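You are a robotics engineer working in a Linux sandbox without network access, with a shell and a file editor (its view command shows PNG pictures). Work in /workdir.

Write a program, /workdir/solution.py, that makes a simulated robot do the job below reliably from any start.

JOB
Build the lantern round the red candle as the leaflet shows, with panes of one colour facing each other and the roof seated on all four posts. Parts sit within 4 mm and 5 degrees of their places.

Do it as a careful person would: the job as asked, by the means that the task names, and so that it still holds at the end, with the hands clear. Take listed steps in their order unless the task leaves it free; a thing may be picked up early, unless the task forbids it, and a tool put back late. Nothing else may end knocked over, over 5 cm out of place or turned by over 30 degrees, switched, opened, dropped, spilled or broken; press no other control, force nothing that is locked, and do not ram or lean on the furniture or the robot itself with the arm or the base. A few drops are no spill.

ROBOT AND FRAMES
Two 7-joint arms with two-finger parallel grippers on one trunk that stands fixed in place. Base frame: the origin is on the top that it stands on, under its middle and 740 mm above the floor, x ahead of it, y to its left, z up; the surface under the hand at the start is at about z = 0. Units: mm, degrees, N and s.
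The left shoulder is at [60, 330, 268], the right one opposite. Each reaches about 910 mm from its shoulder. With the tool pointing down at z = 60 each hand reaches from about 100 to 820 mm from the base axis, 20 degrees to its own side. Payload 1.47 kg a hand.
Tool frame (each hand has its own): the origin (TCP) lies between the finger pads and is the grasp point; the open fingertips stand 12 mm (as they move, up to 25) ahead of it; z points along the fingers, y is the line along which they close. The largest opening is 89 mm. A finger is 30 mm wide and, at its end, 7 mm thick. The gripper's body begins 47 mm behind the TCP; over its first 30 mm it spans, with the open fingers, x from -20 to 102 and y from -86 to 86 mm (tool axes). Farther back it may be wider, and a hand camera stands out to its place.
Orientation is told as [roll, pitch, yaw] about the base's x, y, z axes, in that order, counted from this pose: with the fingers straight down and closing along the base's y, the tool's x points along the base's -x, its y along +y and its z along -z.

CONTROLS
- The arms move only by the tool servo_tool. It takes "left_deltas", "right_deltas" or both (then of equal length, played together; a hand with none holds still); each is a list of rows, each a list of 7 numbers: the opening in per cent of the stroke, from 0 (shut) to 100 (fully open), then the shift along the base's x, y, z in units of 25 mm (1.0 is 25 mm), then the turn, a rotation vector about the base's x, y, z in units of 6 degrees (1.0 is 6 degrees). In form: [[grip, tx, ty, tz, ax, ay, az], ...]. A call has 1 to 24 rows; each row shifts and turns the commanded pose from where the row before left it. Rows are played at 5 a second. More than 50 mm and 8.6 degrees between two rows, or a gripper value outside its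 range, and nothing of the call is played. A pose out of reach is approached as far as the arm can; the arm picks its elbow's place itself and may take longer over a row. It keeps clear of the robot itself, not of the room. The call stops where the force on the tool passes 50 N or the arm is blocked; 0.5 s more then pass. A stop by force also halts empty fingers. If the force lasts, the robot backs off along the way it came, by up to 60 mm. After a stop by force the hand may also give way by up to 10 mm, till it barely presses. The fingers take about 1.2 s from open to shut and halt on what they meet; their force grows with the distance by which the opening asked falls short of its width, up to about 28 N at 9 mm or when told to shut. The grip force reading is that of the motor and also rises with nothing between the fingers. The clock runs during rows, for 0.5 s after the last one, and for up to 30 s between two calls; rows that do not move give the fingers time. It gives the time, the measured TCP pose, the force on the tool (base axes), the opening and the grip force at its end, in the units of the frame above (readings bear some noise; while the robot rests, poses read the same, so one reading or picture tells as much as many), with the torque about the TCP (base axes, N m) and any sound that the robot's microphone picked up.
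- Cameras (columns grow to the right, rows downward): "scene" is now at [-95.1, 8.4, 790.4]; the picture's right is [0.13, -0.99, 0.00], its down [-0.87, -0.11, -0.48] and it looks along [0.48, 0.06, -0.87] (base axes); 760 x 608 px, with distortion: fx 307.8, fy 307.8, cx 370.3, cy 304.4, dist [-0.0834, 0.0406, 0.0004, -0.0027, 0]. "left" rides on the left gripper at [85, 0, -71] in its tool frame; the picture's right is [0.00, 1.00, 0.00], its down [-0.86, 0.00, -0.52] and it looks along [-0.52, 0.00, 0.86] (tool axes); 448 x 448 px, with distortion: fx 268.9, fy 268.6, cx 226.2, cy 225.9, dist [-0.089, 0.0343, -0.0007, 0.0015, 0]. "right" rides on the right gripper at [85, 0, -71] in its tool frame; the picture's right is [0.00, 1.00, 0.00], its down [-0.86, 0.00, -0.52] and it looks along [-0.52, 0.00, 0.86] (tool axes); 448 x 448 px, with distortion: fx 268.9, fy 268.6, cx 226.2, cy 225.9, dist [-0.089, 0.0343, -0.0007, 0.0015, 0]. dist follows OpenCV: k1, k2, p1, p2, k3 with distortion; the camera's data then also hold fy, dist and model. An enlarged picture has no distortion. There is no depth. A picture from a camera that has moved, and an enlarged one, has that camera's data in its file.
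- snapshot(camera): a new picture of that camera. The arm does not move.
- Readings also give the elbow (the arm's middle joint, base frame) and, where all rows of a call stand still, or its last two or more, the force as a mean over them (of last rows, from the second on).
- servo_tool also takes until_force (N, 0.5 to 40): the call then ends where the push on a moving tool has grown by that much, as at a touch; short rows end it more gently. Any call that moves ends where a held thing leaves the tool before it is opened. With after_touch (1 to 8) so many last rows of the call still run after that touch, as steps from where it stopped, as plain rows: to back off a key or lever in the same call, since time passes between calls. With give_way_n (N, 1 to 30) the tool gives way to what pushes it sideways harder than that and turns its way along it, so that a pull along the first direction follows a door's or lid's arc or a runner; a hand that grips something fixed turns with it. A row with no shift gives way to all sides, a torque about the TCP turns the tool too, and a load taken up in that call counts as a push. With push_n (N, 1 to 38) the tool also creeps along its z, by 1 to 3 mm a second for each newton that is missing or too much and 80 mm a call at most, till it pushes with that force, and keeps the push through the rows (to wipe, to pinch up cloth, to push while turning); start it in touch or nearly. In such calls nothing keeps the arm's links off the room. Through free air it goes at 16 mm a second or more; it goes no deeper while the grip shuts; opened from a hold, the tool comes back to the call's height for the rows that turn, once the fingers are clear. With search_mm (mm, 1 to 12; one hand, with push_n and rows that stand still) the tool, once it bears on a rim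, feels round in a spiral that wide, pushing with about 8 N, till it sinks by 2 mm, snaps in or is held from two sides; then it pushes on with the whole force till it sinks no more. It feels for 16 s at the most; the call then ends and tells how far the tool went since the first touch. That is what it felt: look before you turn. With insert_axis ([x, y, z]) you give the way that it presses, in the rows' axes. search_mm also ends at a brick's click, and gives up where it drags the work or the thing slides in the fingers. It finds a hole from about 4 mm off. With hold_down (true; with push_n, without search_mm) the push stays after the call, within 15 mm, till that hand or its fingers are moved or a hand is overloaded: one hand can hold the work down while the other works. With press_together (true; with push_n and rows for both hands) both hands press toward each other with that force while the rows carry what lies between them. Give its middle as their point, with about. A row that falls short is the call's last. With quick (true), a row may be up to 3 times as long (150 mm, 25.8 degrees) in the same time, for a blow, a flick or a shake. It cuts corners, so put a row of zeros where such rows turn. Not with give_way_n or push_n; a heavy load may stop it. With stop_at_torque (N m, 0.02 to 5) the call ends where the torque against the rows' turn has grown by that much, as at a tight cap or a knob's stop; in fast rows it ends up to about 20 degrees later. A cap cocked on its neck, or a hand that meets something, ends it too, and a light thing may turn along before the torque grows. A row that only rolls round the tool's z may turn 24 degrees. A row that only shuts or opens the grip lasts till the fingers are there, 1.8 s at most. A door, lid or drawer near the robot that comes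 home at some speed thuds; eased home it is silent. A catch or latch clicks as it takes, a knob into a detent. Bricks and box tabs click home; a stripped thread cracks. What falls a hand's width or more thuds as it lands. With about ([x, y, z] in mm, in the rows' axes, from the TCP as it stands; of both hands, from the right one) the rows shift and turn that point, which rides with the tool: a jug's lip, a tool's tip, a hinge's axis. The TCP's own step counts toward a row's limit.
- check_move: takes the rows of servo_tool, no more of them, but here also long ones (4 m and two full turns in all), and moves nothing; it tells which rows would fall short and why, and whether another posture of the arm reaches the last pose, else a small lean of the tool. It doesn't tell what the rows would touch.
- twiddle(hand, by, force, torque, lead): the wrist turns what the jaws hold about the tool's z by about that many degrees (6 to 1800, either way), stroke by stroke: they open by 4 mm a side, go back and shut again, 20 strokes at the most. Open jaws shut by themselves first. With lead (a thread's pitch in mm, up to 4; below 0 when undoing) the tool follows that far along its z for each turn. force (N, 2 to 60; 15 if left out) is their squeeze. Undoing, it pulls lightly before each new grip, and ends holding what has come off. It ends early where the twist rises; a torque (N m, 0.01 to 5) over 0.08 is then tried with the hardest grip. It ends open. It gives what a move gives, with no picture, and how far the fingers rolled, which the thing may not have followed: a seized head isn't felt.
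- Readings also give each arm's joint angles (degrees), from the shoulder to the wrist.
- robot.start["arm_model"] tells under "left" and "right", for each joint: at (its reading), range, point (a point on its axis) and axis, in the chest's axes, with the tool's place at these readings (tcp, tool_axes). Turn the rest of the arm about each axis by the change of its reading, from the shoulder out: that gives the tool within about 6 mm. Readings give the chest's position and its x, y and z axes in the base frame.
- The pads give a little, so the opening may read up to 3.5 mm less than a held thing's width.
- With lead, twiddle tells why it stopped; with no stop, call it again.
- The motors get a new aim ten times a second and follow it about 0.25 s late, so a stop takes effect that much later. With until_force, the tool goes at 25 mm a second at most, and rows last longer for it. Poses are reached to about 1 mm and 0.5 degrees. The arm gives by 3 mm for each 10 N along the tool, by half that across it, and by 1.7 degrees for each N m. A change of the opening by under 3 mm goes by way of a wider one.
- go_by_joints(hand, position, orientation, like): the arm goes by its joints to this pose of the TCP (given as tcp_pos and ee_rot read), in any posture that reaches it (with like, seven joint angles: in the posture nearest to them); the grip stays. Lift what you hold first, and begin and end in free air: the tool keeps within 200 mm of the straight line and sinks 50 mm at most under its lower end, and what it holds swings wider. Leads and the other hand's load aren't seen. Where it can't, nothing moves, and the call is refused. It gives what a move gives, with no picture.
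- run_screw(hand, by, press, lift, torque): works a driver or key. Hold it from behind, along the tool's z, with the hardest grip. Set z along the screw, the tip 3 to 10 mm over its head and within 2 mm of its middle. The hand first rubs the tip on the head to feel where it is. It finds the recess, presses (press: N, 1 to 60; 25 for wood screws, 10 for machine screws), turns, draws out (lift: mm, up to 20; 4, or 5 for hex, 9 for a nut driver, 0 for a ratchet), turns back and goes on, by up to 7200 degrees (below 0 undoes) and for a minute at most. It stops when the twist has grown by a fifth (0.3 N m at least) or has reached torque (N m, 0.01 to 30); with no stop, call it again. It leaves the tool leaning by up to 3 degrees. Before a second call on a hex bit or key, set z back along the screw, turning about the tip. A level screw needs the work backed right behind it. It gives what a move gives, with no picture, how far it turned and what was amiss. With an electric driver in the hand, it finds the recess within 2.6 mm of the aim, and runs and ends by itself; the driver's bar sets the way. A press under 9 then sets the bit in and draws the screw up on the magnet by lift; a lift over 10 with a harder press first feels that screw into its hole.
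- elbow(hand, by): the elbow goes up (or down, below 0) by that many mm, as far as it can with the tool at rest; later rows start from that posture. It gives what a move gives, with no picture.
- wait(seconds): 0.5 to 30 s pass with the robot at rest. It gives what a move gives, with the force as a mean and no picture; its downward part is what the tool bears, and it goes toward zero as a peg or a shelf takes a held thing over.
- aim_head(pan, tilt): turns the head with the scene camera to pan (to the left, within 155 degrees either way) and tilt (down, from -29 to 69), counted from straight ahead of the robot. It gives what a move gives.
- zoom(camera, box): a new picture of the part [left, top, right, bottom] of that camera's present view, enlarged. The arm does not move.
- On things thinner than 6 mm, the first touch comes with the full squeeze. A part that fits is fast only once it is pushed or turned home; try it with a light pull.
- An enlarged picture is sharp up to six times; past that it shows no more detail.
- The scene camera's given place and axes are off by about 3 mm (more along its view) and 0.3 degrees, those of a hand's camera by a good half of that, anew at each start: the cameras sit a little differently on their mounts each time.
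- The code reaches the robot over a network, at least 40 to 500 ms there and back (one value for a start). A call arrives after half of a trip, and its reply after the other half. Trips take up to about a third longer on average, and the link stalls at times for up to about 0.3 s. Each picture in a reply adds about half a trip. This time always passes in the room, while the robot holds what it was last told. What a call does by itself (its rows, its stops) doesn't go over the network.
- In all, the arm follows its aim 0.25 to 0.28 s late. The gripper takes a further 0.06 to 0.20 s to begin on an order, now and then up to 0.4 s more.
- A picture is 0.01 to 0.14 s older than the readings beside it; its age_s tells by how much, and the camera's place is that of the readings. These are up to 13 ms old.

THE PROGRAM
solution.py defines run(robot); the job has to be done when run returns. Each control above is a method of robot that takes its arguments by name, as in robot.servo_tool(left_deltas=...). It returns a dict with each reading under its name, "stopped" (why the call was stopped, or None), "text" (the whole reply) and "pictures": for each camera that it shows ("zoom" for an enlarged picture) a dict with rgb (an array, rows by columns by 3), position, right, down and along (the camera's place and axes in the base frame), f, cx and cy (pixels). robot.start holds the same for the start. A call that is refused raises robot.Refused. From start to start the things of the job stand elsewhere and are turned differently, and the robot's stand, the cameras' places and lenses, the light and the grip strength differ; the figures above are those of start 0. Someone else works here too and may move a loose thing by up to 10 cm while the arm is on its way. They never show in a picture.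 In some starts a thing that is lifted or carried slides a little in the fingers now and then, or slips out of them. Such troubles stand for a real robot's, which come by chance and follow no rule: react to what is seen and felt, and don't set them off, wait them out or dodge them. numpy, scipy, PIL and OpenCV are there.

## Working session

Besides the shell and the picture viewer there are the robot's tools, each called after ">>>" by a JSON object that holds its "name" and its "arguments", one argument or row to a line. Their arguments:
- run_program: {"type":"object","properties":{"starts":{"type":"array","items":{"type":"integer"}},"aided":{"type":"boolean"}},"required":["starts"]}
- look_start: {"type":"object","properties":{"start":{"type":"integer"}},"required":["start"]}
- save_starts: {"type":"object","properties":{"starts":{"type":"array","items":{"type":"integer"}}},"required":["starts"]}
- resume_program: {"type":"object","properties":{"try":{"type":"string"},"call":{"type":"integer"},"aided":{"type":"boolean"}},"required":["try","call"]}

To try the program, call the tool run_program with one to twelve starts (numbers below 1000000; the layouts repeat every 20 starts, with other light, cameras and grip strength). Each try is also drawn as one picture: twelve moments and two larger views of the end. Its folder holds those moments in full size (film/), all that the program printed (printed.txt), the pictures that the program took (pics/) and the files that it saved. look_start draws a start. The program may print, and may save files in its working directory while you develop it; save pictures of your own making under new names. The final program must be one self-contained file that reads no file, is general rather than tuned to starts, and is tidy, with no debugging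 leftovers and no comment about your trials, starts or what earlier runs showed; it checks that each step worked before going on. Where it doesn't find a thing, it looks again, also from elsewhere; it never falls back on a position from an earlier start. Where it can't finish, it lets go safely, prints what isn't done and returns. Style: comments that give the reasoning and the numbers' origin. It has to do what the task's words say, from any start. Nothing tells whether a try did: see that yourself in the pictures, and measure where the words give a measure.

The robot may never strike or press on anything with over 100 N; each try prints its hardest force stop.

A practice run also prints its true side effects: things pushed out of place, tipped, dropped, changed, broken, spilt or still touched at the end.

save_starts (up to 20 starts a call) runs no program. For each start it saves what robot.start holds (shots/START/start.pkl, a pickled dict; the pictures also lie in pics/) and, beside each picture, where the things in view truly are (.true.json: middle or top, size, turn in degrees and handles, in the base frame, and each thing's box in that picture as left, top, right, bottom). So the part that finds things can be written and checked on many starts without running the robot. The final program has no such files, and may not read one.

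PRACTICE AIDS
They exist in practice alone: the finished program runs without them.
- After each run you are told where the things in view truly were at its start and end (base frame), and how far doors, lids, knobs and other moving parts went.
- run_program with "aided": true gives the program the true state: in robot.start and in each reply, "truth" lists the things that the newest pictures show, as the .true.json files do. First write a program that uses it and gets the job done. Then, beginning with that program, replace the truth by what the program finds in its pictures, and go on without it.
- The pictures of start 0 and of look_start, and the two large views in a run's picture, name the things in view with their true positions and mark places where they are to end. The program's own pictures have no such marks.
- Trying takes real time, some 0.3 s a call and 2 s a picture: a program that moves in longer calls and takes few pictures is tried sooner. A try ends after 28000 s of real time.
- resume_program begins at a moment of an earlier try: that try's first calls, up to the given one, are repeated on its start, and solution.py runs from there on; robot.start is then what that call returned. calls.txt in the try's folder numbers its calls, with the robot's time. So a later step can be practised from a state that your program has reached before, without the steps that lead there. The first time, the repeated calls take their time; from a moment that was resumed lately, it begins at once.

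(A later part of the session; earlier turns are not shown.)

```bash
cd /workdir && cat src/30_vision.py
```

```text
# ----------------------------------------------------------------------------------------------
# Seeing: colour finds a part roughly, its edges give the pose.
# ----------------------------------------------------------------------------------------------

class Lens:
    """A camera's geometry. `mount` corrects its stated pose; `blockers` are boxes known to stand
    in its way."""

    def __init__(self, picture, mount=np.eye(4), blockers=()):
        self.stated = pose(picture["position"])
        axes = np.array([picture["right"], picture["down"], picture["along"]], float).T
        self.stated[:3, :3] = Rotation.from_matrix(axes).as_matrix()
        self.frame = self.stated @ mount
        self.focal = np.array([picture["f"], picture.get("fy", picture["f"])], float)
        self.centre = np.array([picture["cx"], picture["cy"]], float)
        self.dist = np.array(picture.get("dist", np.zeros(5)), float)
        self.size = np.array(np.shape(picture["rgb"])[1::-1])
        self.blockers = list(blockers)

    def project(self, points):
        q = apply(inv(self.frame), points)
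        x, y = np.moveaxis(np.clip(q[..., :2] / np.maximum(q[..., 2:], 1.0), -3, 3), -1, 0)
        k1, k2, p1, p2, k3 = self.dist
        r2 = x * x + y * y
        radial = 1 + r2 * (k1 + r2 * (k2 + r2 * k3))
        bent = np.stack([x * radial + 2 * p1 * x * y + p2 * (r2 + 2 * x * x),
                         y * radial + 2 * p2 * x * y + p1 * (r2 + 2 * y * y)], -1)
        return bent * self.focal + self.centre

    def point_at(self, pixel, z):
        """Where the line of sight through a pixel reaches the height z; None if it doesn't."""
        flat = ((np.asarray(pixel, float) - self.centre) / self.focal).reshape(1, 1, 2)
        ray = self.frame[:3, :3] @ [*cv2.undistortPoints(flat, np.eye(3), self.dist).ravel(), 1]
        if ray[2] > -0.2 or z > self.frame[2, 3]:
            return None
        return at(self.frame) + ray * (z - self.frame[2, 3]) / ray[2]

    def shows(self, points, blockers=(), border=3):
        pixels = self.project(points)
        seen = ((pixels > border) & (pixels < self.size - 1 - border)).all(1)
        for box in [*self.blockers, *blockers]:
            seen &= ~box.hides(at(self.frame), points)
        return seen

    def box_round(self, points):
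        """A zoom box that holds the points, with the picture's proportions. Beyond six times a
        zoom shows no more."""
        pixels = self.project(points).clip(0, self.size)
        share = np.clip(((np.ptp(pixels, axis=0) + 8) / self.size).max(), 1 / 6, 1)
        size = self.size * share
        corner = ((pixels.min(0) + pixels.max(0) - size) / 2).clip(0, self.size - size)
        return [int(n) for n in (*corner, *(corner + size))]


class View(Lens):
    """A picture. `white` is the table's colour in its camera."""

    def __init__(self, picture, mount=np.eye(4), blockers=(), white=None):
        super().__init__(picture, mount, blockers)
        self.rgb = cv2.GaussianBlur(np.asarray(picture["rgb"], np.float32), (0, 0), 0.7)
        self.white = self.table_colour() if white is None else white
        self.masks = {}

    def sample(self, image, pixels):
        pixels = pixels.astype(np.float32)
        return cv2.remap(image, pixels[..., 0], pixels[..., 1], cv2.INTER_LINEAR,
                         borderMode=cv2.BORDER_REPLICATE)

    def table_colour(self):
        """The light grey table is most of what lies in front of the robot."""
        grid = np.mgrid[0:600:12, -500:500:12, 0:1].reshape(3, -1).T
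        grid = grid[self.shows(grid)]
        colours = self.sample(self.rgb, self.project(grid)[None])[0] if len(grid) > 200 \
            else self.rgb[::4, ::4].reshape(-1, 3)
        grey = colours[np.ptp(colours, axis=1) < 0.25 * colours.max(1)]
        return np.median(grey[grey.sum(1) >= np.median(grey.sum(1))], 0)

    def tint(self, rgb):
        """Hue, saturation and brightness against the table. They come from the logarithms of
        red to green and green to blue, which shade and exposure leave alone."""
        r, g, b = np.moveaxis((rgb + 2) / self.white, -1, 0)
        warm, yellow = np.log(r / g), np.log(g / b)
        return np.degrees(np.arctan2(yellow, warm)), np.hypot(warm, yellow), (r + g + b) / 3

    def tint_at(self, points):
        return np.median(self.tint(self.sample(self.rgb, self.project(points)[None])[0]), 1)

    def mask(self, paint):
        """Where a paint shows. Measured hue and saturation: candle 0 and 0.6 to 1, roof 39 and
        0.7, wood 55 and 0.4, amber pane 44 and 0.3; the foot is 0.4 times as bright as the table."""
        if not self.masks:
            hue, strength, light = self.tint(self.rgb)
            self.masks = {
                "red": (abs(hue) < 18) & (strength > 0.4),
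                "copper": (abs(hue - 37) < 11) & (strength > 0.5),
                "wood": (abs(hue - 59) < 13) & (strength > 0.22),
                "amber": (abs(hue - 47) < 17) & (strength > 0.15) & (strength < 0.5),
                "dark": (light < 0.6) & ((strength < 0.15) | (abs(wrap(hue + 125)) < 60)),
            }
        return self.masks[paint].astype(np.float32)


def outline(view, solids, origin, size):
    """Convex solids drawn into a window of the picture."""
    image = np.zeros(size[::-1], np.uint8)
    for corners in solids:
        pixels = np.round((view.project(corners) - origin) * 8).astype(np.int32)
        cv2.fillConvexPoly(image, cv2.convexHull(pixels), 1, shift=3)
    return image


def overlap(view, mask, shape, T, slack):
    """Slides the part's outline over a mask by up to `slack` mm. Gives the best score (the share
    of paint inside less that in a band around it, 1 at best) and the pose there."""
    middle = shape.corners(T).mean(0)
    scale = view.focal[0] / max(apply(inv(view.frame), middle)[2], 50)
    band, play = max(2, round(9 * scale)), round(slack * scale)
    pixels = view.project(shape.corners(T))
    origin = np.floor(pixels.min(0)).astype(int) - band - 1
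    size = np.ceil(pixels.max(0)).astype(int) + band + 2 - origin
    if size.max() > view.size.max():
        return 0.0, T
    inside = outline(view, [apply(T, s) for s in shape.solids], origin, size)
    load = outline(view, [box.moved(T).corners() for box in shape.load], origin, size)
    ring = cv2.dilate(inside, np.ones((2 * band + 1,) * 2, np.uint8)) * (1 - inside) * (1 - load)
    inside = inside * (1 - 0.7 * load)
    template = np.float32(inside / max(inside.sum(), 1) - ring / max(ring.sum(), 1))
    window = cv2.warpAffine(mask, np.float32(np.c_[np.eye(2), play - origin]),
                            tuple(int(n) for n in size + 2 * play))
    _, score, _, best = cv2.minMaxLoc(cv2.matchTemplate(window, template, cv2.TM_CCORR))
    moved = view.point_at(view.project(middle) + best - play, middle[2])
    return (0.0, T) if moved is None else (score, shifted(T, moved - middle))


def seeds(view, mask, z, extent):
    """Places to start from: the middle of each patch of paint, and a grid over those that are
    so large that the part may have run together with something else."""
    _, labels, stats, centres = cv2.connectedComponentsWithStats(
        cv2.morphologyEx(mask.astype(np.uint8), cv2.MORPH_CLOSE, np.ones((3, 3), np.uint8)))
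    grid = np.mgrid[-200:750:60, -700:701:60, 0:1].reshape(3, -1).T + Z * z
    grid = grid[view.shows(grid)]
    under = labels[tuple(view.project(grid).round().astype(int).T[::-1])]
    for label in range(1, len(stats)):
        area, seed = stats[label, cv2.CC_STAT_AREA], view.point_at(centres[label], z)
        far = norm(seed - at(view.frame)) if seed is not None else 1000
        share = area * (far / view.focal[0]) ** 2 / extent[:2].prod()
        if share > 2.5:
            yield from grid[under == label][::1 + (under == label).sum() // 60]
        if 0.1 < share < 12 and seed is not None and -250 < seed[0] < 800 and abs(seed[1]) < 750:
            yield seed


def spot(view, shape, rest, paint=None, least=0.35):
    """Rough poses where the paint has the outline of the part, the likeliest first. `rest` is
    its pose when it lies at the origin with no turn."""
    mask = view.mask(paint or shape.paint)
    corners = shape.corners(rest)
    middle, extent = corners.mean(0), np.ptp(corners, axis=0)
    period = shape.period if tilt_of(rest) < 1 else 180
    found = []
    for seed in seeds(view, mask, middle[2], extent):
        score, T = max((overlap(view, mask, shape, pose(seed, yaw) @ shifted(rest, -middle), 70)
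                        for yaw in np.arange(0, period, 10)), key=lambda r: r[0])
        if score < 0.6 * least:
            continue
        for change in (6, 3, 1.5):
            pivot = pose(shape.corners(T).mean(0))
            score, T = max((overlap(view, mask, shape, pivot @ pose(yaw=a) @ inv(pivot) @ T, 12)
                            for a in (0, -change, change)), key=lambda r: r[0])
        if score > least:
            found.append((score, T))
    found.sort(key=lambda r: -r[0])
    return [T for i, (_, T) in enumerate(found) if all(apart(T, U) > 15 for _, U in found[:i])]


class Edges:
    """The edges that a part at a pose should show in a view, and the picture across each."""

    STEP = 0.5           # pixels between samples across an edge
    FAINT = 0.02         # contrast per pixel that counts half; the grain is a fifth of it

    def __init__(self, shape, T, view, blockers, spread):
        point, tangent, a, b = np.split(shape.samples[:, :12], 4, axis=1)
        bevel, smooth = shape.samples[:, 12:13], shape.samples[:, 13] > 0
        sight = unit(apply(inv(T), at(view.frame)) - point)
        faces = np.c_[(sight * a).sum(1), (sight * b).sum(1)]
        rim = faces.min(1) <= 0
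        out = unit(np.cross(tangent, sight))
        out *= np.where((out * (a + b)).sum(1) < 0, -1, 1)[:, None]
        # A rounded edge shows its outline a little inside the sharp one.
        point = point + bevel * (np.where(rim[:, None], out, unit(a + b)) - a - b)
        keep = (faces.max(1) > 0) & (rim | ~smooth) & view.shows(apply(T, point), blockers)
        if len(shape.boxes) > 1:
            for box in shape.placed(T, -4.5):
                keep &= ~box.hides(at(view.frame), apply(T, point))
        self.count = keep.sum()
        if not self.count:
            return
        point, tangent, out, rim, smooth = (n[keep] for n in (point, tangent, out, rim, smooth))
        # How surely each should show: less so between two faces of one colour, on a curved
        # face's shiny flank, in the shade along the table, and behind what stands on the part.
        place = apply(T, point)
        self.due = np.where(rim & ~smooth & (place[:, 2] > 5), 1.0, shape.inner)
        for box in shape.load:
            self.due[box.moved(T).hides(at(view.frame), place)] = 0.1
        self.pixel = view.project(apply(T, point))
        along = unit(view.project(apply(T, point + 0.1 * tangent)) - self.pixel)
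        outward = view.project(apply(T, point + out)) - self.pixel
        self.normal = np.c_[-along[:, 1], along[:, 0]]
        self.normal *= np.where((outward * self.normal).sum(1) < 0, -1, 1)[:, None]
        self.scale = norm(outward)
        # How far each edge moves across itself for a step in each of the six pose numbers.
        self.slope = np.stack([((view.project(apply(T @ step(d), point)) - self.pixel)
                                * self.normal).sum(1) * 20 for d in np.eye(6) / 20], 1)
        reach = int(np.clip(2.5 * norm(self.slope * spread).max() + 5, 0, 110))
        self.offsets = np.arange(-reach, reach + 0.1, self.STEP)
        line = self.pixel[:, None] + self.normal[:, None] * self.offsets[None, :, None]
        colour = np.mean([view.sample(view.rgb, line + along[:, None] * d) for d in (-1, 0, 1)], 0)
        change = norm(ndimage.gaussian_filter1d(colour, 1.2, axis=1, order=1)) / self.STEP / 1.73
        before, after = np.roll(change, 1, 1), np.roll(change, -1, 1)
        self.where = self.offsets + self.STEP * np.clip(
            (after - before) / (2 * (2 * change - before - after) + 1e-9), -0.5, 0.5)
        contrast = change / (colour.mean(2) + 20)
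        self.weight = contrast ** 2 / (contrast ** 2 + self.FAINT ** 2)
        self.weight *= (change > before) & (change >= after)
        # The weak echo that sharpening leaves beside a strong edge is no edge.
        self.weight *= change > 0.3 * ndimage.maximum_filter1d(change, 17, axis=1)
        self.weight *= ((line > 0) & (line < view.size - 1)).all(2)
        self.plain = self.weight.copy()
        if shape.paint:
            painted = view.sample(view.mask(shape.paint), line)
            inner = np.maximum(np.roll(painted, 4, 1), np.roll(painted, 7, 1))
            outer = np.roll(painted, -6, 1)
            # Shade or a pane in front may dull the paint, so it is no more than a preference.
            self.weight *= (0.4 + 0.6 * inner) * np.where(rim[:, None], 1 - 0.3 * outer,
                                                          0.5 + 0.25 * outer)

    def scores(self, steps, width):
        """How well the edges agree with the picture for many small changes of the pose."""
        cells = 2 * round(width / self.STEP / 2) + 1
        field = ndimage.maximum_filter1d(self.weight, cells, axis=1, mode="constant")
        field = ndimage.uniform_filter1d(field, cells, axis=1, mode="constant")
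        index = np.round((steps @ self.slope.T - self.offsets[0]) / self.STEP).astype(int)
        return field[np.arange(self.count), index.clip(0, len(self.offsets) - 1)].sum(1)

    def nearest(self, width):
        """For each point: how far off its edge in the picture is, how much it counts, and how
        clear it is whatever its colour."""
        best = (self.weight * np.exp(-0.5 * (self.offsets / width) ** 2)).argmax(1)
        rows = np.arange(self.count)
        return self.where[rows, best], self.weight[rows, best], self.plain[rows, best]


# support: the share of the expected edge points that were found; cov: of the six pose numbers.
Fit = namedtuple("Fit", "pose support count cov")


def fit(shape, guess, views, spread, blockers=()):
    """The pose near `guess` at which the part's edges lie on those in the pictures. `spread` says
    how far each of the six pose numbers (in the part's own axes) may be off; 0 holds it fixed."""
    spread = np.maximum(np.array(spread, float), 1e-4)

    def measure(T, reach):
        return [e for e in (Edges(shape, T, v, blockers, reach) for v in views) if e.count]

    # Parallel edges make many false matches, so the whole range is sampled first, and then ever
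    # closer round the best samples.
    edges = measure(guess, spread)
    if not edges:
        return Fit(guess, 0.0, 0, np.diag(spread ** 2))
    random = np.random.default_rng(0)
    best = np.zeros((1, 6))
    for share in (1, 0.4, 0.2, 0.1, 0.05):
        steps = best[random.integers(len(best), size=2000)]
        steps = np.r_[best, steps + random.normal(size=steps.shape) * spread * share]
        score = sum(e.scores(steps, max(1.5, 0.3 * share * np.median(norm(e.slope * spread))))
                    for e in edges) - ((steps / spread) ** 2).sum(1) / 4
        best = steps[np.argsort(-score)[:30]]
    T = guess @ step(best[0])
    for width in (3, 2, 1.2, 1.2):
        edges = measure(T, 0 * spread)
        if not edges:
            return Fit(guess, 0.0, 0, np.diag(spread ** 2))
        off, clear, plain = np.concatenate([e.nearest(width) for e in edges], 1)
        slope = np.vstack([e.slope for e in edges])
        slack = 0.7 + 0.12 * np.concatenate([e.scale for e in edges])
        change, drift = np.zeros(6), unstep(inv(guess) @ T)
        for _ in range(5):
            rest = (off - slope @ change) / slack
            # Neighbouring points share their errors, so each counts for less than it might.
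            weight = 2 * clear / slack ** 2 / (1 + (rest * 1.8 / width) ** 2) ** 2
            cov = inv(slope.T @ (slope * weight[:, None]) + np.diag(spread ** -2))
            change = cov @ (slope.T @ (weight * off) - drift / spread ** 2)
        T = T @ step(change)
    due = np.concatenate([e.due for e in edges])
    return Fit(T, np.average((abs(rest) < 1) & (plain > 0.25), weights=due), len(rest), cov)


def groove_turn(post, views, blockers=()):
    """The post's pose, turned so that its grooves face +x and +y; None if the notches in its top
    aren't plain to see."""
    marks = np.zeros(4)
    for side in range(4):
        found = [Edges(GROOVE, post @ pose(yaw=90 * side), v, blockers, np.zeros(6)) for v in views]
        clear = [clear * (abs(off) < 1 + 0.4 * e.scale)
                 for e in found if e.count for off, clear, _ in [e.nearest(1 + 0.4 * e.scale.mean())]]
        marks[side] = np.concatenate(clear).mean() if clear else 0
    pairs = marks + np.roll(marks, -1)
    second, first = np.argsort(pairs)[-2:]
    return post @ pose(yaw=90 * first) if pairs[first] - pairs[second] > 0.2 else None


def calibrate(sightings, foot):
    """The correction to a hand camera's stated pose that lets all its sightings (view, fit) of
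    the foot agree on one foot flat on the table. Gives it, the foot and the worst misfit."""
    # Readings of the hand's place are good to 0.15 mm; the mount is off by 2 mm and 0.2 degrees.
    jitter = np.diag(np.square([0.15, 0.15, 0.2, 0.04, 0.04, 0.04]))
    mount_spread = np.array([2, 2, 2, 0.25, 0.25, 0.25])
    whiten = [inv(np.linalg.cholesky(found.cov + jitter)) for _, found in sightings]

    def misfits(p):
        place = pose([p[0], p[1], 0], p[2])
        return np.array([w @ unstep(inv(view.stated @ step(p[3:]) @ inv(view.frame) @ found.pose)
                                    @ place) for (view, found), w in zip(sightings, whiten)])

    p = least_squares(lambda p: np.r_[misfits(p).ravel(), p[3:] / mount_spread],
                      np.r_[at(foot)[:2], yaw_of(foot), np.zeros(6)], loss="soft_l1", f_scale=2).x
    return step(p[3:]), pose([p[0], p[1], 0], p[2]), abs(misfits(p)).max()
```

```bash
cd /workdir && cat src/40_arm.py src/50_bench.py
```

```text
# ----------------------------------------------------------------------------------------------
# The arms. A hand's pose is the TCP with the axes that ee_rot tells: for a hand that points down,
# z is up, the fingers close along y and the camera stands out toward -x.
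# ----------------------------------------------------------------------------------------------

class Trouble(Exception):
    """A step went wrong; a new look may mend it."""


class Slipped(Trouble):
    """The part has left the fingers."""


STROKE = 89.0
FREE, LOADED, SLOW = 40.0, 24.0, 6.0     # mm a row: empty hand, with a part, close to things

# Where the hand is to be, and its yaw counted on through full turns, which the wrist cares about.
Stop = namedtuple("Stop", "pose yaw")


def hand_boxes(opening):
    """Fingers, their thicker roots and the links that carry them."""
    gap = opening / 2
    tip = 25 - 13 * (opening / STROKE) ** 2
    return [Box.between([-x, side * (gap + near), low], [x, side * (gap + far), high])
            for side in (-1, 1)
            for x, near, far, low, high in ((15.5, 0, 8.5, -tip, 38 - tip),
                                            (16.5, 3, 15, 14 - tip, 42 - tip),
                                            (20, 5, 32, 34 - tip, 50), (20, 5, 44, 47, 80))]


# The housing, the wrist, and the camera on its stalk.
HAND_BODY = [Box.between([-40, -56, 50], [40, 56, 170]), Box.between([-52, -52, 170], [52, 52, 330])]
HAND_CAMERA = Box.between([-103, -18, 47], [-40, 18, 130])


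def rows_between(start, goal, opening, stride, degrees=8.0, ease=False):
    """servo_tool rows along the straight line between two stops."""
    shift = at(goal.pose) - at(start.pose)
    spin = goal.yaw - start.yaw
    lean = [Rotation.from_matrix((pose(yaw=-s.yaw) @ s.pose)[:3, :3]) for s in (start, goal)]
    swing = (lean[0].inv() * lean[1]).as_rotvec()
    angle = np.hypot(spin, np.degrees(norm(swing)))
    count = int(np.ceil(max(norm(shift) / stride, angle / degrees, 1e-3)))
    # Half rows at both ends spare a held part the jerk.
    shares = np.r_[0.5, np.ones(count), 0.5] if ease and count > 1 else np.ones(count)
    marks = np.r_[0, np.cumsum(shares)] / shares.sum()
    turns = [Rotation.from_euler("z", start.yaw + spin * m, degrees=True) * lean[0]
             * Rotation.from_rotvec(swing * m) for m in marks]
    # Any turn at all scatters the hand's angles anew, so none is asked where none is needed.
    return [[100 * opening / STROKE, *(shift * share / 25),
             *((b * a.inv()).as_rotvec(degrees=True) / 6 * (angle > 0.02))]
            for share, a, b in zip(np.diff(marks), turns, turns[1:])]


class Arm:
    def __init__(self, robot, side):
        self.robot, self.side = robot, side
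        self.sign = 1 if side == "left" else -1
        self.shoulder = np.array([60.0, 330.0 * self.sign, 0.0])
        self.opening = STROKE
        self.yaw = 0.0
        self.read(robot.start)
        self.yaw += 360 * round((self.easy_yaw(self.pose) - self.yaw
                                 + self.sign * robot.start[side + "_joint angles"][6]) / 360)
        self.aim = at(self.pose)           # where the commanded pose is believed to be
        self.shape = self.hold = None      # what the fingers hold, and its pose in the hand
        self.held_width = 0.0
        picture = robot.start["pictures"][side]
        self.lens, self.white = Lens(picture), View(picture).white
        self.camera = inv(self.pose) @ self.lens.stated
        self.mount = np.eye(4)
        self.calibrated = False

    def read(self, reply):
        self.pose = pose(reply[self.side + "_tcp_pos"])
        self.pose[:3, :3] = Rotation.from_euler("xyz", reply[self.side + "_ee_rot"],
                                                degrees=True).as_matrix()
        self.yaw += wrap(yaw_of(self.pose) - self.yaw)
        self.width = reply[self.side + "_gripper_width"]
        self.force = np.array(reply.get(self.side + "_mean force",
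                                        reply[self.side + "_contact_force"]), float)

    def bearing(self, T):
        """The direction and the distance of a pose from the shoulder."""
        x, y, _ = at(T) - self.shoulder
        return np.degrees(np.arctan2(y, x)), np.hypot(x, y)

    def easy_yaw(self, T):
        """The yaw that leaves the last joint in the middle of its range at this place."""
        return self.bearing(T)[0] + 180 * self.sign

    def stop(self, T, near=None):
        """A stop at the pose, wound up as nearly as can be to the yaw `near` (or the present)."""
        near = self.yaw if near is None else near
        return Stop(T, near + wrap(yaw_of(T) - near))

    def windings(self, T):
        """The stops at a pose that the last joint may allow, with the elbow's help."""
        easy = self.easy_yaw(T)
        stops = [self.stop(T, easy + full) for full in (-360, 0, 360)]
        return [stop for stop in stops if abs(stop.yaw - easy) < 195]

    def strain(self, stop, coming=None):
        """How awkward a stop is for the wrist and the elbow, coming from a yaw."""
        return (3 * max(0, abs(stop.yaw - self.easy_yaw(stop.pose)) - 130)
                + max(0, abs(self.bearing(stop.pose)[1] - 380) - 130)
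                + (0 if coming is None else 0.15 * abs(stop.yaw - coming)))

    def here(self):
        return Stop(shifted(self.pose, self.aim - at(self.pose)), self.yaw)

    def part(self):
        return self.pose @ self.hold

    def tip(self):
        """The middle of the held part's lower end."""
        return apply(self.part(), -LENGTH[self.shape] * Z)

    # -- moving

    def play(self, rows, **options):
        """Plays rows. Gives why they were stopped, or None."""
        for first in range(0, len(rows), 24):
            some = np.array(rows[first:first + 24], float)
            reply = self.robot.servo_tool(**{self.side + "_deltas": some.tolist()}, **options)
            self.yaw += 6 * some[:, 6].sum() * (not reply["stopped"])
            self.read(reply)
            # Each move ends about 0.5 mm off by chance and up to 2 mm off by the way it came; a
            # reading is trusted in part, so that the chance share isn't chased.
            self.aim += 25 * some[:, 1:4].sum(0)
            miss = at(self.pose) - self.aim
            self.aim += miss if reply["stopped"] or norm(miss) > 4 else 0.6 * miss
            if self.shape and (self.width < 0.5 * self.held_width
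                               or "left the tool" in (reply["stopped"] or "")):
                self.shape = None
                raise Slipped("the part slipped out of the fingers")
            if reply["stopped"]:
                return reply["stopped"]
        return None

    def move(self, *goals, stride=None):
        """Through poses or stops, where nothing should be in the way."""
        rows, last = [], self.here()
        for goal in goals:
            goal = goal if isinstance(goal, Stop) else self.stop(goal, last.yaw)
            rows += rows_between(last, goal, self.opening,
                                 stride or (LOADED if self.shape else FREE), ease=bool(self.shape))
            last = goal
        stopped = self.play(rows)
        if stopped or norm(at(self.pose) - at(last.pose)) > 8:
            raise Trouble(f"the {self.side} arm fell short ({stopped})")

    def shift_to(self, position, stride=None):
        self.move(shifted(self.pose, position - at(self.pose)), stride=stride)

    def feel_to(self, position, force=3.0, stride=1.2):
        """A straight move that ends at a touch. True if it did. The arm gives 0.3 mm a newton and
        stops 0.25 s late, so rows of 1.2 mm add some 5 N to the force asked for."""
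        goal = Stop(shifted(self.pose, position - at(self.pose)), self.yaw)
        return bool(self.play(rows_between(self.here(), goal, self.opening, stride),
                              until_force=force))

    def grip(self, opening):
        if opening > 0:
            self.shape = None
        self.opening = opening
        self.play([[100 * opening / STROKE, 0, 0, 0, 0, 0, 0]] * 3)

    def reaches(self, stops):
        """Whether the arm can go through the stops, clear of itself and within its joints."""
        for stride, degrees in ((250, 90), (2000, 170)):
            rows = [row for a, b in zip([self.here()] + stops, stops)
                    for row in rows_between(a, b, STROKE, stride, degrees)]
            if len(rows) <= 24:
                break
        try:
            reply = self.robot.check_move(**{self.side + "_deltas": np.array(rows).tolist()})
        except self.robot.Refused:
            return False
        return "fall short" not in reply["text"]

    def crossing(self, start, goal, height, bulge):
        """Stops from `start` up to the height, across, and down to `goal`. The way across swings
        round the shoulder; `bulge` draws it toward that radius."""
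        (a0, r0), (a1, r1) = self.bearing(start.pose), self.bearing(goal.pose)
        z0, z1 = (max(height, s.pose[2, 3]) for s in (start, goal))
        stops = [Stop(at_height(start.pose, z0), start.yaw)] if z0 > start.pose[2, 3] + 1 else []
        legs = max(int(abs(a1 - a0) // 35) + 1, 3 if bulge else 1)
        lean = [unstep(pose(yaw=-s.yaw) @ s.pose)[3:] for s in (start, goal)]
        for m in np.arange(1, legs) / legs:
            radius, yaw = bulge or r0 + (r1 - r0) * m, start.yaw + (goal.yaw - start.yaw) * m
            place = apply(pose(self.shoulder, a0 + (a1 - a0) * m), [radius, 0, z0 + (z1 - z0) * m])
            stops.append(Stop(pose(place, yaw) @ turn(lean[0] + (lean[1] - lean[0]) * m, 1), yaw))
        stops.append(Stop(at_height(goal.pose, z1), goal.yaw))
        return stops + [goal] * bool(z1 > goal.pose[2, 3] + 1)

    def route(self, *legs):
        """The stops of a way through legs (stop, height to cross at) that the arm can go, or
        None."""
        for bulge in (None, 215, 340):
            stops = [self.here()]
            for goal, height in legs:
                far = apart(stops[-1].pose, goal.pose) > 120
                stops += self.crossing(stops[-1], goal, height, bulge if far else None)
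            if self.reaches(stops[1:]):
                return stops[1:]
        return None

    def travel(self, goal, height):
        stops = self.route((goal, height))
        if stops is None:
            raise Trouble(f"the {self.side} arm finds no way to {at(goal.pose).round()}")
        self.move(*stops)

    # -- looking

    def look(self, points=None):
        """A picture from the hand's camera, enlarged to the points."""
        self.lens.frame = self.pose @ self.camera @ self.mount
        if points is None:
            picture = self.robot.snapshot(camera=self.side)["pictures"][self.side]
        else:
            box = self.lens.box_round(points)
            picture = self.robot.zoom(camera=self.side, box=box)["pictures"]["zoom"]
        own = [box.moved(self.pose) for box in hand_boxes(self.width + 0.6) + HAND_BODY]
        return View(picture, self.mount, own, self.white)


# ----------------------------------------------------------------------------------------------
# The bench: what stands where, and how to find out.
# ----------------------------------------------------------------------------------------------

CLEAR = 185.0            # fingertips and carried parts cross at this height, over the posts
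FLAT = np.array([1, 1, 0, 0, 0, 1.0])      # the pose numbers that are free on a table

NAMES = {FOOT: "foot", POST_RACK: "post block", PANE_RACK: "pane block", CANDLE: "candle",
         POST: "post", PANE: "pane", ROOF: "roof"}
LENGTH = {CANDLE: CANDLE_HEIGHT, POST: POST_LENGTH, PANE: PANE_HEIGHT, ROOF: ROOF_HEIGHT}
RACKS = {POST: POST_RACK, PANE: PANE_RACK}

# Where the parts stand in their blocks.
SLOTS = {POST: [pose([x, 0, RACK_FLOOR + POST_LENGTH]) for x in POST_HOLES],
         PANE: [pose([x, 0, RACK_FLOOR + PANE_HEIGHT], 90) for x in PANE_SLOTS]}

# Where they belong on the foot, in the leaflet's order. The grooves of each post face its
# neighbours; pane i stands between the posts i and i + 1.
PLACES = {(CANDLE, 0): pose([0, 0, FOOT_TOP - RECESS_DEPTH + CANDLE_HEIGHT]),
          **{(POST, i): pose(yaw=90 * i) @ pose([-SOCKET, -SOCKET, POST_TOP]) for i in range(4)},
          **{(PANE, i): pose(yaw=90 * i) @ pose([0, -SOCKET, FOOT_TOP + PANE_HEIGHT])
             for i in range(4)},
          (ROOF, 0): pose([0, 0, POST_TOP - ROOF_SOCKET_DEPTH + ROOF_HEIGHT])}


class Moved(Trouble):
    """Someone may have moved a thing."""

    def __init__(self, shape):
        super().__init__(f"the {NAMES[shape]} isn't where it was")
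        self.shape = shape


def nearest_alike(T, like, period):
    """Of the poses of a symmetric part, the one that is turned most nearly as `like`."""
    return T @ pose(yaw=period * round(wrap(yaw_of(like) - yaw_of(T)) / period))


def around(shape, T, margin):
    return np.vstack([box.corners() for box in shape.placed(T, margin)])


def standing(shape, T):
    return at_height(upright(T), LENGTH.get(shape, 0))


class Bench:
    def __init__(self, robot):
        self.robot = robot
        self.arms = [Arm(robot, "left"), Arm(robot, "right")]
        self.busy = set(self.arms)         # the arms that aren't parked
        self.pan = robot.start["head pan, tilt"][0]
        self.overview = None               # the head's last whole picture
        self.where = {}                    # the foot, the blocks and loose parts, as last seen
        self.stale = set()                 # those of them that have gone from there
        self.stock = {POST: [0, 1, 2, 3], PANE: [0, 1, 2, 3]}      # slots believed to be filled
        self.placed = {}                   # key of PLACES -> the part's pose on the foot
        self.colours = {}                  # key of a placed pane -> its colour

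    @property
    def foot(self):
        return self.where[FOOT]

    def place(self, key):
        return self.foot @ PLACES[key]

    def in_rack(self, shape, slot):
        return self.where[RACKS[shape]] @ SLOTS[shape][slot]

    def built(self, arm=None, but=None):
        """Boxes for what is in the way of a look at the lantern: the parts on the foot, save the
        panes, which can be seen through, and the part in the fingers."""
        boxes = [box for key in self.placed if key != but and key[0] is not PANE
                 for box in key[0].placed(self.place(key), 1)]
        return boxes + (arm.shape.placed(arm.part(), 1.5) if arm and arm.shape else [])

    def things(self):
        """All that is known to be there, as (shape, pose)."""
        things = [(shape, T) for shape, T in self.where.items() if shape not in self.stale]
        things += [(shape, self.in_rack(shape, slot)) for shape, slots in self.stock.items()
                   if RACKS[shape] in self.where for slot in slots]
        return things + [(key[0], self.place(key)) for key in self.placed]

    # -- the arms' turns

    def cruise(self, arm):
        """The height at which the TCP crosses the table."""
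        hang = LENGTH[arm.shape] - arm.hold[2, 3] if arm.shape else 25
        return hang + CLEAR + (50 if (ROOF, 0) in self.placed else 0)

    def park(self, arm):
        """Out at its own side, clear of the other arm and of the head's view."""
        home = pose([330, 470 * arm.sign, 390])
        easy = arm.easy_yaw(home)
        yaws = [np.clip(arm.yaw, easy - reach, easy + reach) for reach in (120, 60, 0)]
        stops = next(filter(None, (arm.route((Stop(home @ pose(yaw=yaw), yaw), 330))
                                   for yaw in yaws)), None)
        if stops is None:
            raise Trouble(f"the {arm.side} arm finds no way aside")
        arm.move(*stops)
        self.busy.discard(arm)

    def use(self, arm):
        for other in self.busy - {arm}:
            self.park(other)
        self.busy.add(arm)

    def watch(self, T, height, ahead, yaws=None, arms=None):
        """Takes a hand `ahead` mm past a place, so that its camera is nearly over it. Gives the
        arm. `yaws` are the hand's turns to choose from."""
        for arm in arms or sorted(self.arms, key=lambda a: abs(a.bearing(T)[1] - 380)):
            self.use(arm)
            easy = arm.easy_yaw(T)
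            now = np.clip(arm.yaw, easy - 150, easy + 150)
            choice = [now, *(easy + np.arange(-120, 121, 60))] if yaws is None else \
                [easy + wrap(yaw - easy) for yaw in yaws]
            for yaw in sorted(choice, key=lambda y: abs(y - now)):
                goal = pose(at(T) * [1, 1, 0], yaw) @ pose([ahead, 0, height])
                stops = arm.route((Stop(goal, yaw), self.cruise(arm)))
                if stops:
                    arm.move(*stops)
                    return arm
        raise Trouble(f"no hand can get over {at(T).round()}")

    # -- finding things

    def scene(self, points=None):
        """A picture from the head, enlarged to the points."""
        if points is None:
            self.overview = View(self.robot.snapshot(camera="scene")["pictures"]["scene"])
            return self.overview
        box = self.overview.box_round(points)
        return View(self.robot.zoom(camera="scene", box=box)["pictures"]["zoom"],
                    white=self.overview.white)

    def aim_head(self, pan):
        self.robot.aim_head(pan=float(pan), tilt=62.0)
        self.pan = pan

    def lookouts(self):
        """Ways to take a picture of the table: from the head, turned this way and that, then
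        from the hands, place by place."""
        for arm in self.arms:
            if arm in self.busy:
                self.park(arm)
        yield self.scene
        # The head sits behind its axis, so a pan shifts the viewpoint as well.
        for pan in (35, -35, 0):
            self.aim_head(pan)
            yield self.scene
        for arm in self.arms:
            for x, y in ((300, 480), (380, 260), (300, 60), (150, 170), (480, 450), (480, 60)):
                try:
                    self.watch(pose([x, y * arm.sign, 0]), 400, -20, arms=[arm])
                except Trouble:
                    continue
                yield arm.look

    def recognise(self, shape, view, look):
        """Notes where the thing is, if it stands on the table in this view."""
        last = self.where.get(shape)
        for rough in spot(view, shape, standing(shape, np.eye(4)), least=0.25)[:3]:
            blockers = [box.moved(rough @ inv(last)) for box in self.built()] \
                if shape is FOOT and self.placed else []
            found = fit(shape, rough, [look(around(shape, rough, 15))], (3, 3, 3, 0.3, 0.3, 3),
                        blockers)
            # One block passes for the other with a support of up to 0.6.
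            if found.support > (0.68 if shape in RACKS.values() else 0.6):
                T = standing(shape, found.pose)
                self.where[shape] = T if last is None else nearest_alike(T, last, shape.period)
                self.stale.discard(shape)
                return True
        return False

    def locate(self, shape):
        """Where a thing stands on the table; it is looked for if that isn't known."""
        if shape in self.stale or shape not in self.where:
            if not any(self.recognise(shape, look(), look) for look in self.lookouts()):
                raise Trouble(f"the {NAMES[shape]} is nowhere to be seen")
        return self.where[shape]

    def refresh(self, arm, shape, spread=3.0, views=()):
        """A close look at a thing on the table from where the hand is."""
        guess = self.where[shape]
        views = [arm.look(around(shape, guess, 3 * spread)), *views]
        found = fit(shape, guess, views, FLAT * spread, self.built(arm) if shape is FOOT else [])
        if found.support < 0.5 or found.count < 25:
            raise Moved(shape)
        self.where[shape] = found.pose
        return found.pose

    def calibrate(self, arm):
        """Sights the foot from six sides and two heights, to learn how the camera sits. False if
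        the arm can't get round it."""
        self.use(arm)
        easy = arm.easy_yaw(self.foot)
        sightings = []
        for yaw, offset in ((-85, (10, 40, 300)), (-85, (-20, -35, 210)), (0, (40, 35, 210)),
                            (0, (-40, -40, 300)), (85, (60, -30, 300)), (85, (0, 35, 210))):
            yaw = easy + yaw * arm.sign
            goal = pose(at(self.foot), yaw) @ pose(offset)
            stops = arm.route((Stop(goal, yaw), self.cruise(arm)))
            if stops is None:
                continue
            arm.move(*stops)
            if not sightings:
                arm.white = arm.look().table_colour()
            view = arm.look(around(FOOT, self.foot, 18))
            first = fit(FOOT, self.foot, [view], (6, 6, 2, 0.3, 0.3, 3), self.built())
            found = fit(FOOT, first.pose, [view], (2, 2, 2, 1, 1, 1), self.built())
            if found.support < 0.55:
                raise Moved(FOOT)
            self.where[FOOT] = standing(FOOT, found.pose)
            sightings.append((view, found))
        if len(sightings) < 3:
            return False
        mount, foot, misfit = calibrate(sightings, self.foot)
        if misfit > 8:
            raise Moved(FOOT)
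        arm.mount, arm.calibrated, self.where[FOOT] = mount, True, foot
        return True

    # -- posts and panes

    def sight_post(self, arm, guess, spread, blockers=()):
        """The pose of an upright post, grooves and all, or None."""
        view = arm.look(apply(guess, CORNERS * (12 + 2 * spread)))
        found = fit(POST, guess, [view], (spread, spread, 0.5, 0.5, 0.5, 2), blockers)
        return groove_turn(found.pose, [view], blockers) if found.support > 0.5 else None

    def measure_post(self, arm, corner):
        """Where the top of a post in the lantern is: it has half a millimetre of play."""
        key = POST, corner
        view = arm.look(apply(self.place(key), CORNERS * 16))
        found = fit(POST, self.place(key), [view], (1, 1, 0.3, 0.4, 0.4, 1.5), self.built(arm, key))
        if found.support < 0.45:
            raise Trouble("a post isn't standing in its socket")
        self.placed[key] = inv(self.foot) @ found.pose
        return found.pose

    def read_panes(self, arm):
        """The colour of each pane in the block, by slot. From over the block's middle no pane
        covers another."""
        poses = [self.in_rack(PANE, slot) for slot in range(4)]
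        view = arm.look(np.vstack([around(PANE, T, 8) for T in poses]))
        block = PANE_RACK.placed(self.where[PANE_RACK], -0.3)
        colours = {}
        for slot, T in enumerate(poses):
            # A pane leans by 2 degrees either way; halfway up, its face shows whichever it is.
            support = max(fit(PANE, T @ pose(-109 * Z) @ turn(X, lean) @ pose(109 * Z), [view],
                              (1, 0.5, 0.3, 0.3, 0.3, 0.5), block).support for lean in (-2, 2))
            _, tint, _ = view.tint_at(apply(T, np.linspace([-32, 0, -53], [32, 0, -53], 17)))
            _, _, light = view.tint_at(apply(T, np.linspace([-32, 0, -98], [32, 0, -98], 17)))
            # An empty slot is under 0.25 times as bright as the table, a filled one over 0.37.
            # Amber has a saturation over 0.28, frosted under 0.11.
            if support > 0.4 and light > 0.3:
                colours[slot] = "amber" if tint > 0.18 else "frosted"
        return colours
```

```bash
cd /workdir && cat src/60_build.py
```

```text
# ----------------------------------------------------------------------------------------------
# The job.
# ----------------------------------------------------------------------------------------------

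# How each part is taken: the TCP's depth below its top, the opening before, the width between the
# pads, and the hand's turns against it. Each is as deep as the things around it allow.
Grasp = namedtuple("Grasp", "depth opening width yaws")
GRASPS = {CANDLE: Grasp(8, 74, 50, range(0, 360, 20)), POST: Grasp(16, 38, 18, range(0, 360, 90)),
          PANE: Grasp(6, 22, 3, (0, 180)), ROOF: Grasp(-0.5, 52, 28, range(0, 360, 90))}

# How it is put in: the height of the rim that it has to pass, an offset at which it is sure to
# land on that rim, and its play to either side.
Entry = namedtuple("Entry", "rim aside play")
ENTRIES = {CANDLE: Entry(FOOT_TOP, 9 * X, (0.9, 0.9)), POST: Entry(FOOT_TOP, 12 * X, (0.7, 0.7)),
           PANE: Entry(POST_TOP, -5 * Y, (1.4, 0.6)), ROOF: Entry(POST_TOP, 7 * X, (1.2, 1.2))}


class Search:
    """Where a hole may be, given the touches that missed it. Offsets are along the hole's sides;
    `play` is the room to either side."""

    def __init__(self, play):
        self.play = np.array(play, float)
        self.grid = np.moveaxis(np.mgrid[-4:4.01:0.1, -4:4.01:0.1], 0, -1)
        # Sightings are good to half a millimetre as a rule, now and then to one or two.
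        self.belief = sum(share / s ** 2 * np.exp(-0.5 * (norm(self.grid) / s) ** 2)
                          for share, s in ((0.7, 0.45), (0.3, 1.2)))

    def goes_in(self, offset, blur):
        return (0.5 + 0.5 * np.tanh((self.play - abs(self.grid - offset)) / blur)).prod(-1)

    def missed(self, offset):
        self.belief *= 1 - 0.9 * self.goes_in(offset, 0.2)

    def best(self):
        kernel = self.goes_in(np.zeros(2), 0.45)
        chance = cv2.filter2D(self.belief, -1, kernel, borderType=cv2.BORDER_CONSTANT)
        return self.grid.reshape(-1, 2)[chance.argmax()]


class Builder(Bench):

    # -- what comes next

    def next_part(self):
        return next((key[0] for key in PLACES if key not in self.placed), None)

    def next_colour(self):
        return "amber" if list(self.colours.values()).count("amber") < 2 else "frosted"

    def targets(self, shape):
        """The places that the next part may go to, as (key, pose), in all the turns that fit."""
        keys = [key for key in PLACES if key[0] is shape and key not in self.placed]
        if shape is PANE:
            keys = [(PANE, (side + 2) % 4) for (_, side), colour in self.colours.items()
                    if colour == self.next_colour()] or keys
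        period = {CANDLE: 45, POST: 360}.get(shape, shape.period)
        return [(key, self.place(key) @ pose(yaw=yaw))
                for key in keys for yaw in range(0, 360, period)]

    # -- taking

    def crowding(self, hand, opening, own):
        """How badly a hand at a pose stands to the things around the part at `own`."""
        points = np.vstack([apply(T, shape.samples[:, :3]) for shape, T in self.things()
                            if norm(at(T) - at(own)) > 12])
        boxes = hand_boxes(opening) + HAND_BODY + [HAND_CAMERA]
        room = min(box.moved(hand).distance(points).min() for box in boxes)
        # The leaflet leans back behind the parts, so the camera had best not reach out there.
        beyond = HAND_CAMERA.moved(hand).corners()[:, 0].max() - own[0, 3] - 0.5 * own[2, 3] - 40
        return 20 * max(0, 18 - room) + max(0, beyond) * (own[0, 3] > 0)

    def plan(self, shape, source):
        """The arm and the stop for taking a part, such that it can go on to a place."""
        grasp = GRASPS[shape]
        options = []
        for yaw in grasp.yaws:
            hand = pose([0, 0, -grasp.depth], yaw)
            crowding = self.crowding(source @ hand, grasp.opening, source)
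            for arm, (_, target) in itertools.product(self.arms, self.targets(shape)):
                for pick, drop in itertools.product(arm.windings(source @ hand),
                                                    arm.windings(target @ hand)):
                    cost = crowding + arm.strain(pick) + arm.strain(drop, pick.yaw)
                    options.append((cost + 25 * (arm not in self.busy), arm, pick, drop))
        options.sort(key=lambda option: option[0])
        height = CLEAR + LENGTH[shape] - grasp.depth
        # The mast turns with the head; where it is in the way, it can be turned aside.
        toward = np.degrees(np.arctan2(source[1, 3], source[0, 3]))
        for pan in (self.pan, np.clip(toward - 50, -150, 150), np.clip(toward + 50, -150, 150)):
            if pan != self.pan:
                self.aim_head(pan)
            for arm in sorted(self.arms, key=lambda a: a is not options[0][1]):
                self.use(arm)
                for _, _, pick, drop in [o for o in options if o[1] is arm][:8]:
                    if arm.route((pick, self.cruise(arm)), (drop, height)):
                        if arm.calibrated or self.calibrate(arm):
                            return arm, pick
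        raise Trouble(f"no arm can bring the {NAMES[shape]} to its place")

    def take(self, shape, source, sight):
        """Grips a part that stands at `source`. `sight` looks at it from where an arm's hand is
        and gives its pose."""
        grasp = GRASPS[shape]
        arm, stop = self.plan(shape, source)
        arm.opening = grasp.opening
        arm.travel(Stop(shifted(stop.pose, Z * (grasp.depth + 75)), stop.yaw), self.cruise(arm))
        part = sight(arm)
        twist = 0 if shape is CANDLE else wrap(yaw_of(part) - stop.yaw, 90)
        arm.move(pose(at(part) + 36 * Z, stop.yaw + twist), stride=15)
        part = sight(arm)
        goal = at(part) - Z * grasp.depth
        if arm.feel_to(goal + Z * 6, force=4, stride=4):
            raise Trouble(f"the fingers met something on the way to the {NAMES[shape]}")
        arm.feel_to(goal, force=4, stride=3)
        if shape not in RACKS:
            part = sight(arm)
        arm.grip(0)
        if not max(grasp.width - 3.5, 1.2) < arm.width < grasp.width + 1.5:
            width = arm.width
            arm.grip(grasp.opening)
            raise Trouble(f"the fingers closed to {width} mm, not on the {NAMES[shape]}")
        # The pads centre the part and square it, but leave it as it stood along them.
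        hold = inv(arm.pose) @ part
        square = round(yaw_of(hold) / 90) * 90 if shape in RACKS else yaw_of(hold)
        arm.shape, arm.held_width = shape, arm.width
        arm.hold = pose(at(hold) * [1, 0, 1], square)
        self.where.pop(shape, None)
        arm.shift_to(at(arm.pose) + Z * 32, stride=5)

    def fetch_loose(self, shape):
        self.take(shape, self.locate(shape), lambda arm: self.refresh(arm, shape, 5))

    def fetch_post(self):
        self.locate(POST_RACK)
        for slot in sorted(range(4), key=lambda slot: slot not in self.stock[POST]):
            arm = self.watch(self.in_rack(POST, slot), 260, 45)
            self.refresh(arm, POST_RACK, 5)
            source = self.sight_post(arm, self.in_rack(POST, slot), 2)
            if source is not None:
                break
        else:
            raise Trouble("no post to be made out in its block")

        def sight(arm):
            seen = self.sight_post(arm, source, 2.5)
            if seen is None or abs(wrap(yaw_of(seen) - yaw_of(source))) > 20:
                raise Moved(POST_RACK)
            return seen

        self.take(POST, upright(source), sight)
        self.stock[POST] = [s for s in self.stock[POST] if s != slot]

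    def fetch_pane(self):
        rack = self.locate(PANE_RACK)
        arm = self.watch(rack, 200, 15, yaws=yaw_of(rack) + np.array([-90, 90]))
        self.refresh(arm, PANE_RACK, 5)
        colours = self.read_panes(arm)
        self.stock[PANE] = list(colours)
        slot = next((slot for slot in colours if colours[slot] == self.next_colour()), None)
        if slot is None:
            raise Trouble(f"no {self.next_colour()} pane to be made out in its block")
        self.take(PANE, self.in_rack(PANE, slot),
                  lambda arm: self.refresh(arm, PANE_RACK) @ SLOTS[PANE][slot])
        self.stock[PANE].remove(slot)

    # -- putting in

    def bring(self, arm):
        """Carries the held part over a place that the arm can reach. Gives the place's key."""
        self.locate(FOOT)
        self.use(arm)
        height = self.cruise(arm)
        grip = inv(upright(arm.hold))
        options = [(key, stop) for key, target in self.targets(arm.shape)
                   for stop in arm.windings(target @ grip)]
        for key, stop in sorted(options, key=lambda option: arm.strain(option[1], arm.yaw)):
            stops = arm.route((stop, height))
            if stops:
                arm.move(*stops[:-1])
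                self.refresh(arm, FOOT)
                return key
        raise Trouble(f"the {arm.side} arm can't bring the {NAMES[arm.shape]} to its place")

    def feel_rim(self, arm, goal, rim, aside):
        """Touches the rim beside its place with the held part, and stops just over the place. The
        camera looks along the part and can't tell well how far it has slid; the touch can."""
        def hand_for(offset, gap):
            across = apply(goal, offset) - arm.tip()
            return at(arm.pose) + [*across[:2], rim + gap - arm.shape.corners(arm.part())[:, 2].min()]

        arm.shift_to(hand_for(aside, 28))
        if not arm.feel_to(hand_for(aside, -12), force=2.5, stride=1.7):
            raise Trouble(f"the {NAMES[arm.shape]} met nothing where it should have")
        arm.hold = shifted(arm.hold, Z * (hand_for(aside, 0)[2] - arm.pose[2, 3]))
        arm.move(shifted(arm.pose, Z * 7), shifted(arm.pose, hand_for(0 * X, 7) - at(arm.pose)),
                 stride=SLOW)

    def check_hold(self, arm):
        """Measures how the part sits in the fingers now. Gives the pictures."""
        shape, part = arm.shape, arm.part()
        end = -LENGTH[shape]
        spots = {POST: [([-22, -18, 12], [22, 18, -35]), ([-25, -25, end + 35], [25, 25, end - 15])],
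                 PANE: [([-52, -9, 6], [52, 9, -25]), ([-50, -9, end + 30], [-32, 9, end - 12])]}
        views = [arm.look(apply(arm.pose, Box.between(*spot).corners() + at(arm.hold)))
                 for spot in spots.get(shape, [])] or [arm.look(around(shape, part, 10))]
        # A part can slide and swing between the pads, but hardly across them. Its height is
        # known by touch, unless it is wide and touched with one corner.
        axes = abs(arm.hold[:3, :3].T)
        spread = np.r_[axes @ [1.5, 0.8, 1.0 if shape in (PANE, ROOF) else 0.1],
                       axes @ [0.5, 1.5, {ROOF: 3, CANDLE: 0}.get(shape, 0.3)]]
        best = Fit(part, 0.3, 0, None)
        for swing, along in itertools.product((0, -4, 4, -8, 8), (0, -4, 4)):
            found = fit(shape, arm.pose @ step([along, 0, 0, 0, swing, 0]) @ arm.hold, views, spread)
            if found.support > best.support + 0.05:
                best = found
            if best.support > 0.7:
                break
        arm.hold = inv(arm.pose) @ best.pose
        return views

    def align(self, arm, goal):
        """Turns the hand till the part is turned as `goal`, and there."""
        for _ in range(4):
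            if norm(unstep(inv(arm.part()) @ goal)[3:]) < 0.4:
                break
            arm.move(goal @ inv(arm.hold), stride=SLOW)

    def enter(self, arm, tip, hole, play, forces=(2.5, 8), depth=4.0):
        """Gets the point `tip` of the held part `depth` mm into the hole at the pose `hole`. The
        arm scatters as much as the fit has play. A firmer push gets a near miss over the edge;
        else the part is lifted and tried again, where the misses so far point to."""
        search = Search(play)

        def hand_for(offset, z):
            return at(arm.pose) + apply(hole, [*offset, z]) - apply(arm.part(), tip)

        for _ in range(8):
            offset = search.best()
            arm.shift_to(hand_for(offset, 2.5), stride=3)
            for force in forces:
                arm.feel_to(hand_for(offset, -depth - 0.3 * force), force=force, stride=1)
                reached = apply(inv(hole) @ arm.part(), tip)
                if reached[2] < 1 - depth:
                    return True
                if reached[2] > 2:
                    return False
            search.missed(reached[:2])
            arm.shift_to(arm.aim + Z * 3, stride=3)
        return False

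    def thread(self, arm, key):
        """Starts the candle, a post or the roof into its place. Gives that place, or None."""
        shape, goal = arm.shape, self.place(key)
        if shape is ROOF:
            middle = np.mean([at(self.placed[POST, corner]) for corner in range(4)], 0)
            goal = goal @ pose(middle * [1, 1, 0])
        if shape is not POST:
            goal = nearest_alike(goal, arm.part(), shape.period)
        entry = ENTRIES[shape]
        hole = at_height(goal, entry.rim)
        self.align(arm, shifted(hole, Z * (LENGTH[shape] + 7)))
        return goal if self.enter(arm, -LENGTH[shape] * Z, hole, entry.play) else None

    def thread_pane(self, arm, key):
        """Gets both lower corners of the held pane into their grooves. It is held aslant, so that
        one corner enters first; that post then gives way, which makes room for the other."""
        ends = [apply(self.measure_post(arm, key[1]), GROOVE_FLOOR * X),
                apply(self.measure_post(arm, (key[1] + 1) % 4), GROOVE_FLOOR * Y)]
        if (ends[1] - ends[0]) @ arm.part()[:3, 0] < 0:
            ends.reverse()
        along = ends[1] - ends[0]
        yaw = np.degrees(np.arctan2(along[1], along[0]))
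        holes = [pose([*end[:2], POST_TOP], yaw) @ pose(x * X) for end, x in zip(ends, (1.6, -1.8))]
        tips = [np.array([x * PANE_WIDTH / 2, 0, -PANE_HEIGHT]) for x in (-1, 1)]
        self.align(arm, holes[0] @ pose(7 * Z) @ turn(Y, -5) @ pose(-tips[0]))
        # A firm push on one corner would twist the pane in the fingers.
        if not all(self.enter(arm, tip, hole, ENTRIES[PANE].play, forces=(1.8,))
                   for tip, hole in zip(tips, holes)):
            return None
        goal = at_height(pose((ends[0] + ends[1]) / 2, yaw), FOOT_TOP + PANE_HEIGHT)
        self.align(arm, at_height(goal, POST_TOP - 12 + PANE_HEIGHT))
        return goal

    def set_down(self, arm, goal):
        """Lowers a part that has entered its place till it stands. False if it sticks."""
        def hand_for(z):
            return at(arm.pose) + apply(goal, Z * (z - LENGTH[arm.shape])) - arm.tip()

        for force in (4, 7, 10):
            if arm.pose[2, 3] > hand_for(12)[2]:
                arm.feel_to(hand_for(8), force=force + 1, stride=4)
            touched = arm.feel_to(hand_for(-2 - 0.3 * force), force=force, stride=1)
            high = arm.pose[2, 3] - hand_for(0)[2]
            if high < 2:
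                return True
            arm.shift_to(hand_for(high + 2), stride=2)
        return False

    def let_go(self, arm):
        grasp = GRASPS[arm.shape]
        arm.grip(grasp.opening)
        arm.shift_to(arm.aim + Z * (grasp.depth + 45), stride=10)

    def install(self, arm):
        """Puts the held part into the lantern."""
        shape = arm.shape
        entry = ENTRIES[shape]
        key = self.bring(arm)
        for _ in range(3):
            self.feel_rim(arm, self.place(key), entry.rim, entry.aside)
            self.refresh(arm, FOOT, 2, self.check_hold(arm))
            goal = self.thread_pane(arm, key) if shape is PANE else self.thread(arm, key)
            if goal is not None and self.set_down(arm, goal):
                self.let_go(arm)
                if shape is PANE:
                    self.colours[key] = self.next_colour()
                self.placed[key] = PLACES[key]
                self.verify(arm, key)
                return
            arm.shift_to(at(arm.pose) + Z * (entry.rim + 20 - arm.tip()[2]), stride=SLOW)
        raise Trouble(f"the {NAMES[shape]} doesn't go into its place")

    def verify(self, arm, key):
        shape = key[0]
        view = arm.look(around(shape, self.place(key), 8))
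        blockers = self.built(but=key) + FOOT.placed(self.foot, -0.5)
        found = fit(shape, self.place(key), [view], (1, 1, 1, 0.5, 0.5, shape is not CANDLE), blockers)

    # -- the whole job

    def survey(self):
        self.locate(FOOT)
        for shape in (CANDLE, POST_RACK, PANE_RACK, ROOF):
            if shape not in self.where:
                self.recognise(shape, self.overview, self.scene)
        for arm in self.arms[::-1]:
            if not arm.calibrated:
                self.calibrate(arm)

    def inspect(self):
        arm = self.watch(self.locate(FOOT), 260, 70)
        self.refresh(arm, FOOT)
        for corner in range(4):
            self.measure_post(arm, corner)

    def advance(self):
        """Does the next step."""
        holder = next((arm for arm in self.arms if arm.shape), None)
        shape = self.next_part()
        if not any(arm.calibrated for arm in self.arms):
            self.survey()
        elif holder:
            self.install(holder)
        elif shape is POST:
            self.fetch_post()
        elif shape is PANE:
            self.fetch_pane()
        else:
            if shape is ROOF:
                self.inspect()
            self.fetch_loose(shape)

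    def back_off(self):
        """Straight up, out of whatever the hands are in."""
        for arm in self.busy:
            if arm.pose[2, 3] < self.cruise(arm):
                arm.shift_to(at(at_height(arm.pose, self.cruise(arm))), stride=10)

    def build(self):
        troubles = 0
        while self.next_part() and troubles < 6:
            try:
                self.advance()
            except Trouble as trouble:
                print(f"Trouble: {trouble}.")
                troubles += 1
                if isinstance(trouble, Moved):
                    self.stale.add(trouble.shape)
                self.back_off()
                if isinstance(trouble, Slipped):
                    next(self.lookouts())(around(FOOT, self.foot, 300))
        for arm in list(self.busy):
            self.park(arm)


def run(robot):
    Builder(robot).build()
```

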